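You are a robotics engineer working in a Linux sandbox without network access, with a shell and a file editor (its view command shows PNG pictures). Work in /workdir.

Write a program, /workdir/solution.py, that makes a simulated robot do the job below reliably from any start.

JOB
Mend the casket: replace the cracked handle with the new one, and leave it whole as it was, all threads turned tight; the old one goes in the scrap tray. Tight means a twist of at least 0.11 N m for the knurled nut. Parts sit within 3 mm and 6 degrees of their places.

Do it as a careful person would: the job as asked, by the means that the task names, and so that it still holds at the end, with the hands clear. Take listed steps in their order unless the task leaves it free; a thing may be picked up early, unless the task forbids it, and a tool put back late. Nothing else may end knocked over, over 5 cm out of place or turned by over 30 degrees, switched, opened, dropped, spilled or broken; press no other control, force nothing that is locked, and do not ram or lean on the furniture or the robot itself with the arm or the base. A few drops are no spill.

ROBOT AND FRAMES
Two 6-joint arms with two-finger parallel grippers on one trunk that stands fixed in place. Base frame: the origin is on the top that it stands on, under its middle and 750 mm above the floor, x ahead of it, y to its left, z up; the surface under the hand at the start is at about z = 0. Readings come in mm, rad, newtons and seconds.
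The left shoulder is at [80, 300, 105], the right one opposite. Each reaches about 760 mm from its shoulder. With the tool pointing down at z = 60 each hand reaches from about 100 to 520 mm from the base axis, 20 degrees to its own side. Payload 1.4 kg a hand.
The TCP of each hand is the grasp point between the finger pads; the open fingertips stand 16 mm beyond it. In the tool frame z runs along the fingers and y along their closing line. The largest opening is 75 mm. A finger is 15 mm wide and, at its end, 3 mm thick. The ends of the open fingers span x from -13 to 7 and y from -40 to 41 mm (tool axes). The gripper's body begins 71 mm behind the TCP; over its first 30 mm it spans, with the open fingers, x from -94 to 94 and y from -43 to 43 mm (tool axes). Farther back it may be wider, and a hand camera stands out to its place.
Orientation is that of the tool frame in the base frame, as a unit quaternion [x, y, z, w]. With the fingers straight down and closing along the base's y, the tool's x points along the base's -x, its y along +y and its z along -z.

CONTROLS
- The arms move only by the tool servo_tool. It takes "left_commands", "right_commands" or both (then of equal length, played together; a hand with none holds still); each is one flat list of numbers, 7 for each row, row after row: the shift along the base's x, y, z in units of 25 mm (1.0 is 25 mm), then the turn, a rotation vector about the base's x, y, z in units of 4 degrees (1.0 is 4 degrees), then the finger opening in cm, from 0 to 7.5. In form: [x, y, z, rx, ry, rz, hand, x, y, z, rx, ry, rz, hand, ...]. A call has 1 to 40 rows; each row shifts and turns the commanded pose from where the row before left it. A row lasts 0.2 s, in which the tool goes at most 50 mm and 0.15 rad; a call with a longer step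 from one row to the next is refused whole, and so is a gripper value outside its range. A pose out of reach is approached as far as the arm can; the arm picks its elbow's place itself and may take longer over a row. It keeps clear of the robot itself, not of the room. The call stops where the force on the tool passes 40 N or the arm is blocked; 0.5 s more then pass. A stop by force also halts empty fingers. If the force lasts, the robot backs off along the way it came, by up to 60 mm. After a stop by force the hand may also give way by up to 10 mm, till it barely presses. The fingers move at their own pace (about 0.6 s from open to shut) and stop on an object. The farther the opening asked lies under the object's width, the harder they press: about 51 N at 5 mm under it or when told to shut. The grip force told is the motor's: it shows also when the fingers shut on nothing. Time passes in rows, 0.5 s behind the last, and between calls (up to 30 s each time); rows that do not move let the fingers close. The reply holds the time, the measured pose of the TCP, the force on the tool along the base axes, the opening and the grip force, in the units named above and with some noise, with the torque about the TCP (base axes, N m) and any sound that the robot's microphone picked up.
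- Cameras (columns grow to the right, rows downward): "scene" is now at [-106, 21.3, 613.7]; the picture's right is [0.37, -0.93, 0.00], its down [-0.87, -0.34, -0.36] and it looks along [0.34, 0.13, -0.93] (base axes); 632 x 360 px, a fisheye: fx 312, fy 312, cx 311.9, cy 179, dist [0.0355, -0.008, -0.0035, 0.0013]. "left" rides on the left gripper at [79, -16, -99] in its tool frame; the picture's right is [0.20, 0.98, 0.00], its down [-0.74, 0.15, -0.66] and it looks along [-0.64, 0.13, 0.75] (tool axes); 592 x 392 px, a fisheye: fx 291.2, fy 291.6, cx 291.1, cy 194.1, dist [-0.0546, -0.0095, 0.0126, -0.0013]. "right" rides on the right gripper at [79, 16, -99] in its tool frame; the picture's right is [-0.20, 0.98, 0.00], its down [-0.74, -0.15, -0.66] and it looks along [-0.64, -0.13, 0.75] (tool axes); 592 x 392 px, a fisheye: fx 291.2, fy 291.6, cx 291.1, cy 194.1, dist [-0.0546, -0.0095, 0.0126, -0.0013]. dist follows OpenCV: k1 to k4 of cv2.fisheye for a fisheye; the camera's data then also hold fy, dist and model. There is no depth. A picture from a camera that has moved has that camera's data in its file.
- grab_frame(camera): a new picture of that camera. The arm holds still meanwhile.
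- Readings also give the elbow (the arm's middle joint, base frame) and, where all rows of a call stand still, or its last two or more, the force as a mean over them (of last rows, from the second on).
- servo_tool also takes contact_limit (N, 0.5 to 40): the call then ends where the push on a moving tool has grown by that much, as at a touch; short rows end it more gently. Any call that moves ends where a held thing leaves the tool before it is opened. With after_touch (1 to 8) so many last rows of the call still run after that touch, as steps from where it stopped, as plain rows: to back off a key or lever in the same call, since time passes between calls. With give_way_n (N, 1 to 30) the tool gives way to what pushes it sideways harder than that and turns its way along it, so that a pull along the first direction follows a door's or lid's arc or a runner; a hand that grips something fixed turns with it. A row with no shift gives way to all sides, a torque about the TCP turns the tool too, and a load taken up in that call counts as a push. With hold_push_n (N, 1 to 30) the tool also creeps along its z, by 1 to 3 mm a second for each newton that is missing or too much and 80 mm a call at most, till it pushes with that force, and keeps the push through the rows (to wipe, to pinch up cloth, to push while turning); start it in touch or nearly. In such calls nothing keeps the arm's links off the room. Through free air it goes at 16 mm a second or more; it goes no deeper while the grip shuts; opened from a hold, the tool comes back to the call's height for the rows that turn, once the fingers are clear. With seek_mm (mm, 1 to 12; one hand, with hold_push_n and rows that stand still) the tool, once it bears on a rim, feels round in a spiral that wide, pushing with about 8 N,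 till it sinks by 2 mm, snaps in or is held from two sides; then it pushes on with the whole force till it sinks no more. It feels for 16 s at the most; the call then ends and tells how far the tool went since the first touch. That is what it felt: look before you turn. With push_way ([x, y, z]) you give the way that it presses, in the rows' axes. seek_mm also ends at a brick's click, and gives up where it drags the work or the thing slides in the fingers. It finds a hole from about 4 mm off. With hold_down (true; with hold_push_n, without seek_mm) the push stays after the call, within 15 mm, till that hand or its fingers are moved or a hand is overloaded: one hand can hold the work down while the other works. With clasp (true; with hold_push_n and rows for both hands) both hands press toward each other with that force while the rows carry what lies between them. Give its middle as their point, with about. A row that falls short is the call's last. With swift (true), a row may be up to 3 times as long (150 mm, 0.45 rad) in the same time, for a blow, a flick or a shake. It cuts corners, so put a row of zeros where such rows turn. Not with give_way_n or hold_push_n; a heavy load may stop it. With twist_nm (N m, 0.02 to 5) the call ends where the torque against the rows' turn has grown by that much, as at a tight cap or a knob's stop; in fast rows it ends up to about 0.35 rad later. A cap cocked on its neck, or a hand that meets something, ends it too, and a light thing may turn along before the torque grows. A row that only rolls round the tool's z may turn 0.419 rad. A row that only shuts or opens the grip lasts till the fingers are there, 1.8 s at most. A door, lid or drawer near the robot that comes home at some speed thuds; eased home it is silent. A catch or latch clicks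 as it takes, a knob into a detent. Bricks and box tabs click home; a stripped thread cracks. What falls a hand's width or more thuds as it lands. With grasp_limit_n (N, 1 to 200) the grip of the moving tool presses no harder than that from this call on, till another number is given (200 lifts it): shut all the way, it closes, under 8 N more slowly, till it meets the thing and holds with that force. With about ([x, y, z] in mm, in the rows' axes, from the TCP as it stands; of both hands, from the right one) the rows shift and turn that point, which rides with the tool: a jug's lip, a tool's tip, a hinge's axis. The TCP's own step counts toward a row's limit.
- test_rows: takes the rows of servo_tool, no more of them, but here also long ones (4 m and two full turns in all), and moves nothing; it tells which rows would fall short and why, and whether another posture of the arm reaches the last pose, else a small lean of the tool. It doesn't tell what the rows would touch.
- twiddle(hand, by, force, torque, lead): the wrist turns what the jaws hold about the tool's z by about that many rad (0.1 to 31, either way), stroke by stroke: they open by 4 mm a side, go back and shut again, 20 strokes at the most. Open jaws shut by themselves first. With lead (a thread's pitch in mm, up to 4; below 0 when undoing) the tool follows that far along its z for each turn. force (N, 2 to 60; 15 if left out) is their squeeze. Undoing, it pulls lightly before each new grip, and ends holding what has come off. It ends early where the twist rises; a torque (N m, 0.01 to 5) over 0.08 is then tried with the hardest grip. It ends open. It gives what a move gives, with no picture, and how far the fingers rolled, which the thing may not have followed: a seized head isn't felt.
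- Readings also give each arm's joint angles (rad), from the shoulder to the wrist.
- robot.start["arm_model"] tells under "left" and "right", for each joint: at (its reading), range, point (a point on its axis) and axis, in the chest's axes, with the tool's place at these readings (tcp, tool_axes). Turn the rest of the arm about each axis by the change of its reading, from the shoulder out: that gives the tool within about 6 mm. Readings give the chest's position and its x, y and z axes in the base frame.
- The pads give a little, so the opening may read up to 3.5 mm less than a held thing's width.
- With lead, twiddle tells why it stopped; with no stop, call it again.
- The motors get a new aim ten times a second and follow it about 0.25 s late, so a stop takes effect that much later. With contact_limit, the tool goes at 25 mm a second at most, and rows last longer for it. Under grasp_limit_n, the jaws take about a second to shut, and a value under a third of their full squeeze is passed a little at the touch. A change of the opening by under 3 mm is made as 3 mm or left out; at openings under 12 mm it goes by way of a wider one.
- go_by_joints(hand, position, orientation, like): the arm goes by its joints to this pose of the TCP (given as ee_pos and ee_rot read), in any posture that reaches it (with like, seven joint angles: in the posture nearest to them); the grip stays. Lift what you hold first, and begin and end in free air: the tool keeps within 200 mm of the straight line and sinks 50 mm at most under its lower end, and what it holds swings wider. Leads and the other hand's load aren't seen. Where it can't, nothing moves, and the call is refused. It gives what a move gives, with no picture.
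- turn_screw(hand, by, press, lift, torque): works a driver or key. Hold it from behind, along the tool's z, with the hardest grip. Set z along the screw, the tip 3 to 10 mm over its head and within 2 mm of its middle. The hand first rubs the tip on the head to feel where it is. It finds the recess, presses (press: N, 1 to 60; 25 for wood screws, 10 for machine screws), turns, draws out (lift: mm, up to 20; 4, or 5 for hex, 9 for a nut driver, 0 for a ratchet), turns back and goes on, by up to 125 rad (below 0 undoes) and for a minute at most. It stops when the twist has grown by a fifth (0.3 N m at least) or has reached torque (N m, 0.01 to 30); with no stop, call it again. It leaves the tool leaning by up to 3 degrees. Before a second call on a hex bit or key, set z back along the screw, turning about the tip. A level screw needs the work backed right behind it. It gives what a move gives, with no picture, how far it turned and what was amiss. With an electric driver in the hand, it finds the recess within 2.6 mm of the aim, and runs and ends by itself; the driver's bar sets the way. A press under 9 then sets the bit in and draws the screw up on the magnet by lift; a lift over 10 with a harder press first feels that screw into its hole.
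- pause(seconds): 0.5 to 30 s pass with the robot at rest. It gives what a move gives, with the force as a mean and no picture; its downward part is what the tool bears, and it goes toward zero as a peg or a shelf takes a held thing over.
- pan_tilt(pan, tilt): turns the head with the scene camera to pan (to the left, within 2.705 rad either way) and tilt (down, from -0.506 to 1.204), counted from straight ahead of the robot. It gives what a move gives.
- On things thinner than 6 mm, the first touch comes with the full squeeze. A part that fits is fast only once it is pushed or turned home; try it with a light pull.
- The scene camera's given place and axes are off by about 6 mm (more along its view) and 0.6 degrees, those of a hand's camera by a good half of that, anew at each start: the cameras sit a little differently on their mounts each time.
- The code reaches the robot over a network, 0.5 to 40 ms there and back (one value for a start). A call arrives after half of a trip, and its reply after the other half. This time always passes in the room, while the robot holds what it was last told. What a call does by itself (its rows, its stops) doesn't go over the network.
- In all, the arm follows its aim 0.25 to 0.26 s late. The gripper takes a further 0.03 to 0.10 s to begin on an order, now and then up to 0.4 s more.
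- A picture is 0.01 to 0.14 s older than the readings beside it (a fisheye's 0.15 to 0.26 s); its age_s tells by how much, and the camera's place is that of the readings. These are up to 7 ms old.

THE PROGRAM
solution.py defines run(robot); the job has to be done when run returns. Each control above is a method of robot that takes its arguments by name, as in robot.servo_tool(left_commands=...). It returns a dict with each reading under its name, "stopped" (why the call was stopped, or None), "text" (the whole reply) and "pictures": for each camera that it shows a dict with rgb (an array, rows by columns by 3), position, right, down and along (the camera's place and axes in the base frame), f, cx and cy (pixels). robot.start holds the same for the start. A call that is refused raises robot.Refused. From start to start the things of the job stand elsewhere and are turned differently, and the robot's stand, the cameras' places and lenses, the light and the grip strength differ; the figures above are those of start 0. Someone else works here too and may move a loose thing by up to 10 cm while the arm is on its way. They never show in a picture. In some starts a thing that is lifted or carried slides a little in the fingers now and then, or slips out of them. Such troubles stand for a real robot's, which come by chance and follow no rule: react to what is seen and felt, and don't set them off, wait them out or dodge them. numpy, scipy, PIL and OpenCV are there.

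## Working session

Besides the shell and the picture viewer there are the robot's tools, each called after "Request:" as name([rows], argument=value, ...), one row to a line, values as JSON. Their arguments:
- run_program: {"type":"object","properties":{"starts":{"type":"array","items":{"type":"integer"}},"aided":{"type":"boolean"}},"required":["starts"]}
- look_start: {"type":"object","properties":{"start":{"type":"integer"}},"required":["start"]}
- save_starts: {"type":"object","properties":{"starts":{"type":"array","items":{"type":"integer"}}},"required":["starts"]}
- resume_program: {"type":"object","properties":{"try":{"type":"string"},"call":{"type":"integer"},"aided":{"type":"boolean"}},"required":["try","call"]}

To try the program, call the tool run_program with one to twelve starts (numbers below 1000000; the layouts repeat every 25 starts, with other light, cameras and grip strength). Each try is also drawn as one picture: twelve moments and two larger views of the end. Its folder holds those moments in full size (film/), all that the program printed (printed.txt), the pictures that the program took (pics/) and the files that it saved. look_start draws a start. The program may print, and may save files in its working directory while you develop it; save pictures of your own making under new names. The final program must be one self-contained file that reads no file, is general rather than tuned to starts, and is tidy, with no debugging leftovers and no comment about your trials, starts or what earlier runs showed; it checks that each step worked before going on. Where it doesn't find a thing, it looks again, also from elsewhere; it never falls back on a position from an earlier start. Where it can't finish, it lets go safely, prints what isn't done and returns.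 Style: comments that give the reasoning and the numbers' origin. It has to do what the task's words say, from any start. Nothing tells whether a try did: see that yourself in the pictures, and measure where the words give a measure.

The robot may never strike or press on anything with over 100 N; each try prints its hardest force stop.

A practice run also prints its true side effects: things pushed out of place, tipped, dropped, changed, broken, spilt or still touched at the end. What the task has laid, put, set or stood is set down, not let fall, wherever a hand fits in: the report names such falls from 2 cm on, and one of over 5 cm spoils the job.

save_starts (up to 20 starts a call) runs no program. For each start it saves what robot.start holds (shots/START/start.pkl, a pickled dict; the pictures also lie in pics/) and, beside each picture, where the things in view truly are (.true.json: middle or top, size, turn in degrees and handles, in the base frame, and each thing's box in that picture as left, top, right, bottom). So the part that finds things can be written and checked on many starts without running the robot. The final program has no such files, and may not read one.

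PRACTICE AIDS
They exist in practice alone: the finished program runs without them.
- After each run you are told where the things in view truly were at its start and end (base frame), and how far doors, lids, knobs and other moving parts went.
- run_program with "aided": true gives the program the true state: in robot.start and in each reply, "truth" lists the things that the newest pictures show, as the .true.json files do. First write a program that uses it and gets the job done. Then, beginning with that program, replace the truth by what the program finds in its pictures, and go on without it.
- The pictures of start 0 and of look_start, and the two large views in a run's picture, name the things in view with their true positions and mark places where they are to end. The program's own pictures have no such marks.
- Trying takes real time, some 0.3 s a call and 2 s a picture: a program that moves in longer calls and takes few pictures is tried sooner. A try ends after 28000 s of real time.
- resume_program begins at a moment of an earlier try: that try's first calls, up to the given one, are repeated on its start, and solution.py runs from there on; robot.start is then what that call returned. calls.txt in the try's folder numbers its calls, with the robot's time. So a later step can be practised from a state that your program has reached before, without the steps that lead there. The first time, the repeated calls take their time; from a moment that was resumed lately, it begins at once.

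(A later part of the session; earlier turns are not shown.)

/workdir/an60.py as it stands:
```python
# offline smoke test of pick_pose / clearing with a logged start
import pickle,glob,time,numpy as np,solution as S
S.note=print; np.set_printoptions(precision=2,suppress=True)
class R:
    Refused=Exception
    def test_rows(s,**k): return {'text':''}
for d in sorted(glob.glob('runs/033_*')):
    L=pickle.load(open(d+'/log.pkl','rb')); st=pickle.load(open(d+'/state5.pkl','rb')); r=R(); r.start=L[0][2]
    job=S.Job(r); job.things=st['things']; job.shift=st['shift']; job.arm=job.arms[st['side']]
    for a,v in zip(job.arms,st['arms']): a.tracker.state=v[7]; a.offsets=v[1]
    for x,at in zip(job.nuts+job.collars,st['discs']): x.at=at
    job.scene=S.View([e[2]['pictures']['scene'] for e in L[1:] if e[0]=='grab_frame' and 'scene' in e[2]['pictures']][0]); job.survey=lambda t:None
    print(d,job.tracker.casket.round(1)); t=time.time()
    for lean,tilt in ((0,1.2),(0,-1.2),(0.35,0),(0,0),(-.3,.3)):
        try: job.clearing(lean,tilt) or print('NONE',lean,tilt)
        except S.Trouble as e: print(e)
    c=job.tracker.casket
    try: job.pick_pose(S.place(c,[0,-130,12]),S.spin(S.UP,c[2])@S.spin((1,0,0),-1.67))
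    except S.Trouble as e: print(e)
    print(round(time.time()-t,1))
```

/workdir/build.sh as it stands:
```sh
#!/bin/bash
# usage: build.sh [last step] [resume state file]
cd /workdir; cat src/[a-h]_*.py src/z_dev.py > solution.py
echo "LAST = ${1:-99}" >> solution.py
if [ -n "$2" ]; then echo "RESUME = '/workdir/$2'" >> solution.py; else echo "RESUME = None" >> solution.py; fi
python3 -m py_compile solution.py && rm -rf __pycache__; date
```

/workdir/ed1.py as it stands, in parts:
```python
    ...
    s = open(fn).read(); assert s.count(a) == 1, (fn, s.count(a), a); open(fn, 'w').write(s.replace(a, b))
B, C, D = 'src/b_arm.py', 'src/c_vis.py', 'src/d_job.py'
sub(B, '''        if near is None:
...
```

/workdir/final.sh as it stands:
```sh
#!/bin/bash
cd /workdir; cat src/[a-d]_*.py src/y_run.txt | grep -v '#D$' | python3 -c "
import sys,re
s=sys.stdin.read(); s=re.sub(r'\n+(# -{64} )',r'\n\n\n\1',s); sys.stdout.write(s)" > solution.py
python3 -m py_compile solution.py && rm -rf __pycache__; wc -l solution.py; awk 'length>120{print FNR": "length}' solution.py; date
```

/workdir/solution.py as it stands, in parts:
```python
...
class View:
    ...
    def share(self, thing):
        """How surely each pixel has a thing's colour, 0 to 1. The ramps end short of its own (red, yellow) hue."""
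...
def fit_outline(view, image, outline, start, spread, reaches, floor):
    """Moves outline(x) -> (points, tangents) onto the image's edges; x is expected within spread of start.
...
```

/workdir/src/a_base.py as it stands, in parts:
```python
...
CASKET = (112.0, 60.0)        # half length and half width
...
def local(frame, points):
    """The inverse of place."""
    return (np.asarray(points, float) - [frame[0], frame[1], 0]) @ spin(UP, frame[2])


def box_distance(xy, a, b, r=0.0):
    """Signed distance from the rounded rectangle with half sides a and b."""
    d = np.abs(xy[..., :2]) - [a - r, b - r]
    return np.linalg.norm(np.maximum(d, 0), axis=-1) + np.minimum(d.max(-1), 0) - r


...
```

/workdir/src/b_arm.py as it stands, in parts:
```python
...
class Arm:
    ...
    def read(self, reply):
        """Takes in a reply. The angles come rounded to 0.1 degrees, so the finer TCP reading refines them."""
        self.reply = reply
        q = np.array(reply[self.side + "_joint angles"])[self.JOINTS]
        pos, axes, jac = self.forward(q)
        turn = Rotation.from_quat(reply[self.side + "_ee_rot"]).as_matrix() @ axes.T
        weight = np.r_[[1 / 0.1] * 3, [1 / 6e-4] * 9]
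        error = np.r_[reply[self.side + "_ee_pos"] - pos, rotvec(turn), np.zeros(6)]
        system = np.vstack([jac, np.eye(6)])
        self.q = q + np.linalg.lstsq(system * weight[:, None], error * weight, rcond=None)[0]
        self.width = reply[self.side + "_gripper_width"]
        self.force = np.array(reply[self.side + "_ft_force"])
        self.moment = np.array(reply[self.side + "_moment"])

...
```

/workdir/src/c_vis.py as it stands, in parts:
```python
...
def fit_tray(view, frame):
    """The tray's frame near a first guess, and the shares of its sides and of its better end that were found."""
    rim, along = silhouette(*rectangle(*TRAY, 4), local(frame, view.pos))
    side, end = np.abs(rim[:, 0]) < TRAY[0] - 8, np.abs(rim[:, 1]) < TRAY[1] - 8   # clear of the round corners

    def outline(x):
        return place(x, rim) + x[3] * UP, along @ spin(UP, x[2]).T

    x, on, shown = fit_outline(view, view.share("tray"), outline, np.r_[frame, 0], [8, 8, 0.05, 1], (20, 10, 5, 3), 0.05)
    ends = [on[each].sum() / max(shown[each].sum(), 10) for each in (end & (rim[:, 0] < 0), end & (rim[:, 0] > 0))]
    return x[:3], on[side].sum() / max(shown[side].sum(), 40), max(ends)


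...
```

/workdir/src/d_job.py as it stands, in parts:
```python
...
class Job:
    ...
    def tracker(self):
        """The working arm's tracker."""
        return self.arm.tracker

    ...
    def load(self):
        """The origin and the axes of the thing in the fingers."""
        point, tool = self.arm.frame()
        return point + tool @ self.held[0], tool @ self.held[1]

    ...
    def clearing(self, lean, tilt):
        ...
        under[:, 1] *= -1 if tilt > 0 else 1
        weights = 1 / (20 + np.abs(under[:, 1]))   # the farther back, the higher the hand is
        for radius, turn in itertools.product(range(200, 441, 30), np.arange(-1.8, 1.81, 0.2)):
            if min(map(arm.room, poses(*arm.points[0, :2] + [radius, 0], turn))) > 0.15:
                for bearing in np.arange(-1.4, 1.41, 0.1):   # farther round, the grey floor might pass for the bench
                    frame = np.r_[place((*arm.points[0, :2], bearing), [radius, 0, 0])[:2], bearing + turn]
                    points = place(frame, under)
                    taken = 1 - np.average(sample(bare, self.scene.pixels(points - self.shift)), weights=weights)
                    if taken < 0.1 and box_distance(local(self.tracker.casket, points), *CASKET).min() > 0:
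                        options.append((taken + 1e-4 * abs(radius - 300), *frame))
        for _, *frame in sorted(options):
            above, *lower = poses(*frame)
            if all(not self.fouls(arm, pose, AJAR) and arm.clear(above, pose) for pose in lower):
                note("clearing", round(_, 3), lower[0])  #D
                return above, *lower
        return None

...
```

View /workdir/runs/037_start417/film.png

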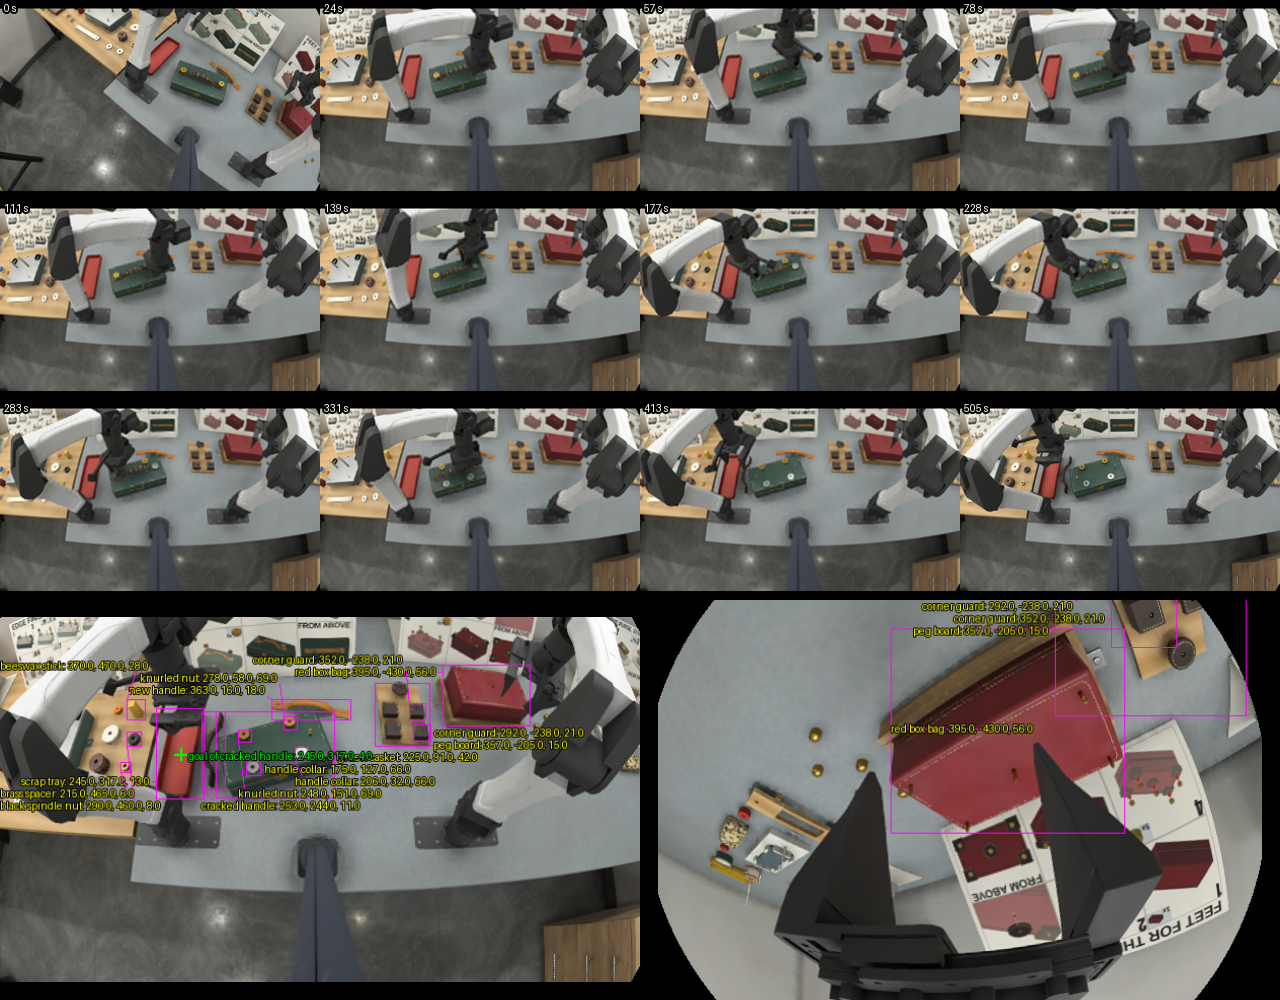

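```bash
cd /workdir; grep -n "stood" -B7 runs/037_start416/dev.txt | cut -c1-170 | sed -n 16,50p; python3 - <<'E'
import pickle, numpy as np
L = pickle.load(open('/workdir/runs/037_start402/log.pkl','rb'))
for i,(n,k,r) in enumerate(L):
    if n=='servo_tool' and 'out of reach' in r['text']:
        print(i, [l for l in r['text'].split('\n') if 'reach' in l], r['left_joint angles'], r['left_ee_pos'])
L = pickle.load(open('/workdir/runs/037_start416/log.pkl','rb'))
for i,(n,k,r) in enumerate(L):
    if n=='servo_tool' and abs(r['left_ee_pos'][0]-125)<40 and abs(r['left_ee_pos'][1]+65)<30 and r['left_ee_pos'][2]<75 and r['left_gripper_width']<15:
        print(i, r['left_ee_pos'], r['left_ft_force'], r['left_moment'], r['left_joint angles'])
E
```

```text
271-    sink 3 0.2 lag 42 band 16
272:    stood [103.17  23.36   9.56  -1.4   -0.12  -0.01] 17.9
--
280-    sink 3 2.7 lag 14 band 5
281-    sink 3 -0.9 lag 13 band 5
282-    sink 3 -0.8 lag 15 band 5
283-    sink 3 -0.7 lag 17 band 5
284-    sink 3 -0.5 lag 20 band 5
285-    sink 3 -0.2 lag 22 band 5
286-    sink 3 0.1 lag 25 band 5
287:    stood [127.15 -72.44  33.96  -0.25   0.23  -1.18] 17.8
--
294-    clearing 0.041 [124.59 -74.47  28.    -0.2    0.11  -1.2 ]
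295-    sink 3 -0.5 lag 17 band 14
296-    sink 3 -0.3 lag 17 band 14
297-    sink 3 -0.1 lag 16 band 14
298-    sink 3 -0.1 lag 20 band 14
299-    sink 3 0.1 lag 24 band 14
300-    sink 3 0.4 lag 26 band 14
301:    stood [123.66 -72.69  48.37  -0.24   0.11  -1.23] 13.8
--
307-    clearing 0.041 [124.59 -74.47  28.    -0.2    0.07  -1.2 ]
308-    sink 3 -1.4 lag 16 band 8
309-    sink 3 -1.2 lag 19 band 8
310-    sink 3 -0.7 lag 18 band 8
311-    sink 3 -0.7 lag 22 band 8
312-    sink 3 -0.5 lag 23 band 8
313-    sink 3 0.1 lag 26 band 8
314:    stood [121.79 -73.09  45.48  -0.24   0.07  -1.22] 13.6
--
320-    clearing 0.041 [124.59 -74.47  28.    -0.2    0.09  -1.2 ]
321-    sink 3 -1.9 lag 13 band 8
322-    sink 3 -1.6 lag 16 band 8
323-    sink 3 -1.5 lag 21 band 8
324-    sink 3 -0.8 lag 21 band 8
295 ["left hand out of reach, approached as far as the arm can: row 5 (row 5: the arm would meet the robot's body; short by 6.0 mm and 0.017 rad)"] [1.691, 0.093, 0.0, 2.215, 0.913, 2.396, 0.284] [148.2, 79.1, 56.1]
659 [137.7, -73.3, 72.0] [0.4, 0.1, 5.4] [0.21, 0.31, -0.07] [1.0, 0.161, 0.0, 2.656, -0.888, 0.881, 1.112]
660 [137.3, -73.0, 72.3] [-2.1, 1.2, 6.3] [0.18, 0.45, 0.03] [0.998, 0.166, 0.0, 2.656, -0.899, 0.869, 1.107]
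661 [137.2, -73.3, 71.9] [-2.4, 3.6, 5.8] [0.17, 0.39, 0.0] [0.997, 0.173, 0.0, 2.653, -0.902, 0.862, 1.108]
662 [137.0, -73.5, 71.6] [-2.5, 1.3, 6.7] [0.21, 0.45, -0.03] [0.995, 0.18, 0.0, 2.653, -0.913, 0.855, 1.108]
663 [136.5, -73.7, 71.6] [-1.5, 2.2, 6.9] [0.12, 0.44, -0.02] [0.997, 0.182, 0.0, 2.653, -0.913, 0.853, 1.108]
664 [136.6, -73.7, 71.3] [-2.7, 2.1, 7.5] [0.16, 0.46, -0.06] [0.995, 0.183, 0.0, 2.651, -0.915, 0.852, 1.108]
665 [136.2, -74.0, 70.9] [-2.5, 1.2, 6.9] [0.1, 0.46, 0.01] [0.997, 0.187, 0.0, 2.649, -0.915, 0.848, 1.11]
666 [136.8, -74.1, 72.1] [-1.2, -0.4, 1.4] [0.14, 0.35, 0.11] [0.993, 0.185, 0.0, 2.648, -0.913, 0.843, 1.101]
694 [154.3, -85.8, 25.1] [-1.9, 5.0, -0.9] [-0.08, -0.01, 0.05] [1.229, 0.497, 0.0, 1.602, 0.93, 1.56, 1.101]
695 [154.6, -83.7, 53.0] [-0.1, 0.4, -3.2] [-0.05, 0.01, 0.09] [1.227, 0.487, 0.0, 1.503, 1.059, 1.56, 1.068]
706 [136.8, -73.8, 68.5] [0.0, -0.7, 6.7] [0.22, 0.31, -0.12] [0.997, 0.183, 0.0, 2.648, -0.883, 0.862, 1.138]
707 [136.1, -73.6, 69.7] [-2.9, 2.2, 5.4] [0.09, 0.36, 0.09] [0.997, 0.185, 0.0, 2.648, -0.894, 0.853, 1.134]
708 [135.8, -73.7, 69.5] [-1.6, 1.9, 6.4] [0.19, 0.42, -0.02] [0.997, 0.188, 0.0, 2.646, -0.895, 0.85, 1.131]
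709 [135.3, -74.4, 68.9] [-0.7, 1.8, 6.0] [0.25, 0.45, -0.05] [0.997, 0.194, 0.0, 2.644, -0.899, 0.845, 1.133]
710 [135.0, -74.4, 68.8] [-1.5, 2.6, 5.8] [0.19, 0.44, 0.06] [0.997, 0.197, 0.0, 2.644, -0.902, 0.843, 1.133]
711 [134.7, -74.6, 68.4] [-1.7, 2.3, 6.7] [0.24, 0.45, -0.12] [0.997, 0.201, 0.0, 2.642, -0.904, 0.838, 1.133]
712 [134.5, -74.6, 67.9] [-1.6, 1.9, 7.9] [0.24, 0.52, -0.09] [0.997, 0.204, 0.0, 2.641, -0.906, 0.838, 1.134]
713 [135.0, -74.8, 68.9] [-0.2, -1.3, 1.6] [0.13, 0.41, 0.1] [0.995, 0.204, 0.0, 2.637, -0.902, 0.829, 1.129]
741 [149.6, -87.1, 25.5] [-1.5, 5.1, 0.1] [-0.09, -0.01, 0.03] [1.234, 0.483, 0.0, 1.623, 0.922, 1.557, 1.199]
742 [149.8, -84.9, 52.5] [0.9, -1.0, -2.5] [-0.09, 0.01, 0.04] [1.234, 0.469, 0.0, 1.532, 1.044, 1.557, 1.168]
753 [136.6, -72.0, 66.9] [0.4, 0.2, 5.0] [0.21, 0.26, -0.11] [0.997, 0.182, 0.0, 2.658, -0.895, 0.869, 1.121]
754 [135.9, -72.3, 68.5] [-2.5, 2.9, 3.4] [0.0, 0.27, 0.08] [0.995, 0.185, 0.0, 2.656, -0.908, 0.853, 1.11]
755 [135.6, -72.7, 68.1] [-1.5, 2.9, 7.0] [0.16, 0.34, -0.05] [0.997, 0.188, 0.0, 2.653, -0.908, 0.85, 1.108]
756 [135.6, -72.8, 68.0] [-3.0, 2.2, 3.9] [0.0, 0.33, 0.06] [0.995, 0.19, 0.0, 2.653, -0.908, 0.85, 1.11]
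757 [135.5, -73.3, 67.2] [-1.8, 2.4, 6.9] [0.2, 0.38, -0.12] [0.997, 0.195, 0.0, 2.649, -0.909, 0.846, 1.11]
758 [135.0, -73.6, 66.6] [-1.9, 3.0, 7.6] [0.11, 0.42, 0.01] [0.995, 0.202, 0.0, 2.648, -0.911, 0.841, 1.114]
759 [134.9, -74.2, 66.2] [-1.0, 2.3, 8.2] [0.19, 0.46, -0.03] [0.997, 0.208, 0.0, 2.644, -0.913, 0.84, 1.115]
760 [135.4, -74.1, 67.0] [-0.9, -0.3, 1.2] [0.19, 0.39, 0.11] [0.993, 0.204, 0.0, 2.642, -0.908, 0.836, 1.11]
```

```bash
cd /workdir; python3 - <<'E'
s=open('src/d_job.py').read()
a='''                    if taken < 0.1 and box_distance(local(self.tracker.casket, points), *CASKET).min() > 0:
'''
b='''                    post = np.linalg.norm(points, axis=1) - 65   # the head's post and its foot stand at the origin
                    if taken < 0.1 and min(*post, *box_distance(local(self.tracker.casket, points), *CASKET)) > 0:
'''
assert a in s
s=s.replace(a,b)
s=s.replace("np.linalg.norm(points, axis=1) - 65 ","np.linalg.norm(points, axis=1).min() - 65 ").replace("min(*post, *box_distance(local(self.tracker.casket, points), *CASKET)) > 0","min(post, box_distance(local(self.tracker.casket, points), *CASKET).min()) > 0")
s=s.replace("# the head's post and its foot stand at the origin","# the head's post stands at the origin")
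open('src/d_job.py','w').write(s)
E
./build.sh; python3 an60.py | cut -c1-70 | paste - - - - - - - - | sed 's/clearing//g; s/  */ /g' | cut -c1-260; ./final.sh; python3 lint.py | head -20
```

```text
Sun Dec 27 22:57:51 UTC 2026
runs/033_start201 [384.8 109.7 -1.2]	 0.001 [240.57 72.94 28. -1.5 0. 1.2 ]	 0.001 [137.87 20.67 28. -0.9 0. -1.2 ]	 0.001 [109.59 14.32 28. -1.6 0.35 0. ]	 0.001 [191.84 41.65 28. -2.9 0. 0. ]	 0.001 [191.84 41.65 28. -2.9 -0.3 0.3 ]	pick 1.5 [282.15 89.65 7.
runs/033_start203 [158. 35.1 1.1]	 0.04 [480.25 169.97 28. -2.1 0. 1.2 ]	 0.039 [480.25 169.97 28. 1.1 0. -1.2 ]	 0.008 [367.05 132.2 28. -0.5 0.35 0. ]	 0.032 [402.92 230.47 28. -2. 0. 0. ]	 0.011 [451.59 178.84 28. -2.1 -0.3 0.3 ]	pick 1.5 [243.01 -35.14 7.6
runs/033_start204 [334.7 135.4 -1.1]	 0.056 [232.27 -38.66 28. -1.7 0. 1.2 ]	 0.036 [ 134.69 -133.6 28. -0.8 0. -1.2 ]	 0.001 [137.47 20.57 28. -1.9 0.35 0. ]	 0.007 [98.99 73.35 28. -1.2 0. 0. ]	 0.002 [175.85 1.75 28. -2.2 -0.3 0.3 ]	pick 1.5 [234.06 106.87 
runs/033_start205 [275.1 135.6 1.4]	 0.04 [ 219.64 -110.1 28. -1.8 0. 1.2 ]	 0.035 [ 134.99 -133.6 28. -0.6 0. -1.2 ]	 0.001 [109.49 14.22 28. -1.6 0.35 0. ]	 0.004 [104.39 43.78 28. -1.4 0. 0. ]	 0.011 [ 129.89 -104.03 28. -2.6 -0.3 0.3 ]	pick 1.5 [376.67 92.
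runs/033_start207 [329.9 119.7 -1.5]	 0.019 [ 219.24 -110.1 28. -1.8 0. 1.2 ]	 0.047 [ 134.59 -133.6 28. -0.6 0. -1.2 ]	 0.001 [109.09 14.22 28. -1.6 0.35 0. ]	 0.001 [109.09 14.22 28. -1.6 0. 0. ]	 0.001 [164.88 29.71 28. -2. -0.3 0.3 ]	pick 1.5 [225.4 124.94
runs/033_start210 [285.4 149.9 1.5]	 0.014 [ 219.44 -110.1 28. -2. 0. 1.2 ]	 0.024 [ 134.79 -133.6 28. -0.6 0. -1.2 ]	 0.001 [109.29 14.22 28. -1.6 0.35 0. ]	 0.004 [104.19 43.78 28. -1.2 0. 0. ]	 0.008 [197.7 -54.17 28. -3. -0.3 0.3 ]	pick 1.5 [389.47 113.47 
runs/033_start215 [377.2 129.8 1.1]	 0.018 [220.14 135.01 28. -1.4 0. 1.2 ]	 0.018 [143.24 85.63 28. -0.4 0. -1.2 ]	 0.001 [137.47 20.57 28. -2.1 0.35 0. ]	 0.001 [137.47 20.57 28. -2.1 0. 0. ]	 0.004 [221.52 96.34 28. -2.1 -0.3 0.3 ]	pick 1.5 [458.66 55.52 7.
runs/033_start217 [217.6 89.6 -1.3]	 0.096 [451.69 178.74 28. -1.3 0. 1.2 ]	NONE 0 -1.2	 0.001 [109.29 14.12 28. -1.4 0.35 0. ]	 0.001 [109.29 14.12 28. -1.4 0. 0. ]	 0.009 [432.43 224.41 28. -1.8 -0.3 0.3 ]	pick 1.5 [114.06 74.74 7.35 -1.13 0.15 0. ]	7.8
runs/033_start222 [322.2 122.3 1.4]	 0.047 [167.96 131.91 28. -2. 0. 1.2 ]	 0.049 [ 93.89 103.11 28. -0.4 0. -1.2 ]	 0.001 [109.19 14.42 28. -1.6 0.35 0. ]	 0.001 [109.19 14.42 28. -1.6 0. 0. ]	 0.004 [177.83 68.49 28. -1.9 -0.3 0.3 ]	pick 1.5 [423.88 79.64 7.
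runs/033_start232 [330.4 119.3 -1.5]	 0.02 [ 219.44 -110.1 28. -1.8 0. 1.2 ]	 0.047 [ 134.79 -133.6 28. -0.6 0. -1.2 ]	 0.001 [109.29 14.22 28. -1.6 0.35 0. ]	 0.001 [109.29 14.22 28. -1.6 0. 0. ]	 0.002 [165.08 29.71 28. -2. -0.3 0.3 ]	pick 1.5 [225.91 124.44
runs/033_start242 [217.3 90. -1.3]	 0.079 [480.25 169.97 28. -1.5 0. 1.2 ]	NONE 0 -1.2	 0.001 [109.19 14.22 28. -1.2 0.35 0. ]	 0.001 [109.19 14.22 28. -1.2 0. 0. ]	 0.008 [432.33 224.51 28. -2. -0.3 0.3 ]	pick 1.5 [113.75 75.41 7.35 -1.13 0.15 0. ]	7.9
runs/033_start257 [329.2 118.9 -1.5]	 0.019 [ 219.44 -110.1 28. -1.8 0. 1.2 ]	 0.048 [ 134.79 -133.6 28. -0.6 0. -1.2 ]	 0.001 [109.29 14.22 28. -1.6 0.35 0. ]	 0.001 [109.29 14.22 28. -1.6 0. 0. ]	 0.001 [165.08 29.71 28. -2. -0.3 0.3 ]	pick 1.5 [224.76 124.2
1961 solution.py
855: 121
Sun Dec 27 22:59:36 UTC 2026
unused local x bow
unused local view search
unused local image search
unused local q clear
unused local big nudge
unused local cloud fingers
unused local line beside
unused local thing fit_fallen
unused local points seen
unused local brass find_discs
unused local kind genexpr
unused local span survey
unused local others sightings
unused local lean grasp_yaws
unused local tilt grasp_yaws
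unused local offset grasp_yaws
unused local side beside
unused globals {'run'}
unread attrs {'force'}
```

```bash
cd /workdir; sed -n 855p solution.py; grep -n "self.force" src/*; python3 - <<'E'
s=open('/workdir/src/c_vis.py').read()
a='''    x, on, shown = fit_outline(view, view.share("tray"), outline, np.r_[frame, 0], [8, 8, 0.05, 1], (20, 10, 5, 3), 0.05)
'''
b='''    x, on, shown = fit_outline(view, view.share("tray"), outline, np.r_[frame, 0], [8, 8, 0.05, 1],
                               (20, 10, 5, 3), 0.05)
'''
assert a in s
open('/workdir/src/c_vis.py','w').write(s.replace(a,b))
s=open('/workdir/src/b_arm.py').read()
a='''        self.force = np.array(reply[self.side + "_ft_force"])
'''
assert a in s
open('/workdir/src/b_arm.py','w').write(s.replace(a,a[:-1]+'  #D\n'))
E
./final.sh; python3 lint.py | tail -3; grep -n "note(\|report(\|#D\|truth\|pickle\|open(" solution.py; mkdir -p old/v9; cp src/* old/v9/; cp solution.py old/final_v9.py
```

```text
    x, on, shown = fit_outline(view, view.share("tray"), outline, np.r_[frame, 0], [8, 8, 0.05, 1], (20, 10, 5, 3), 0.05)
src/b_arm.py:88:        self.force = np.array(reply[self.side + "_ft_force"])
1961 solution.py
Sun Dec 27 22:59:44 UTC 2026
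unused local side beside
unused globals {'run'}
unread attrs set()
```

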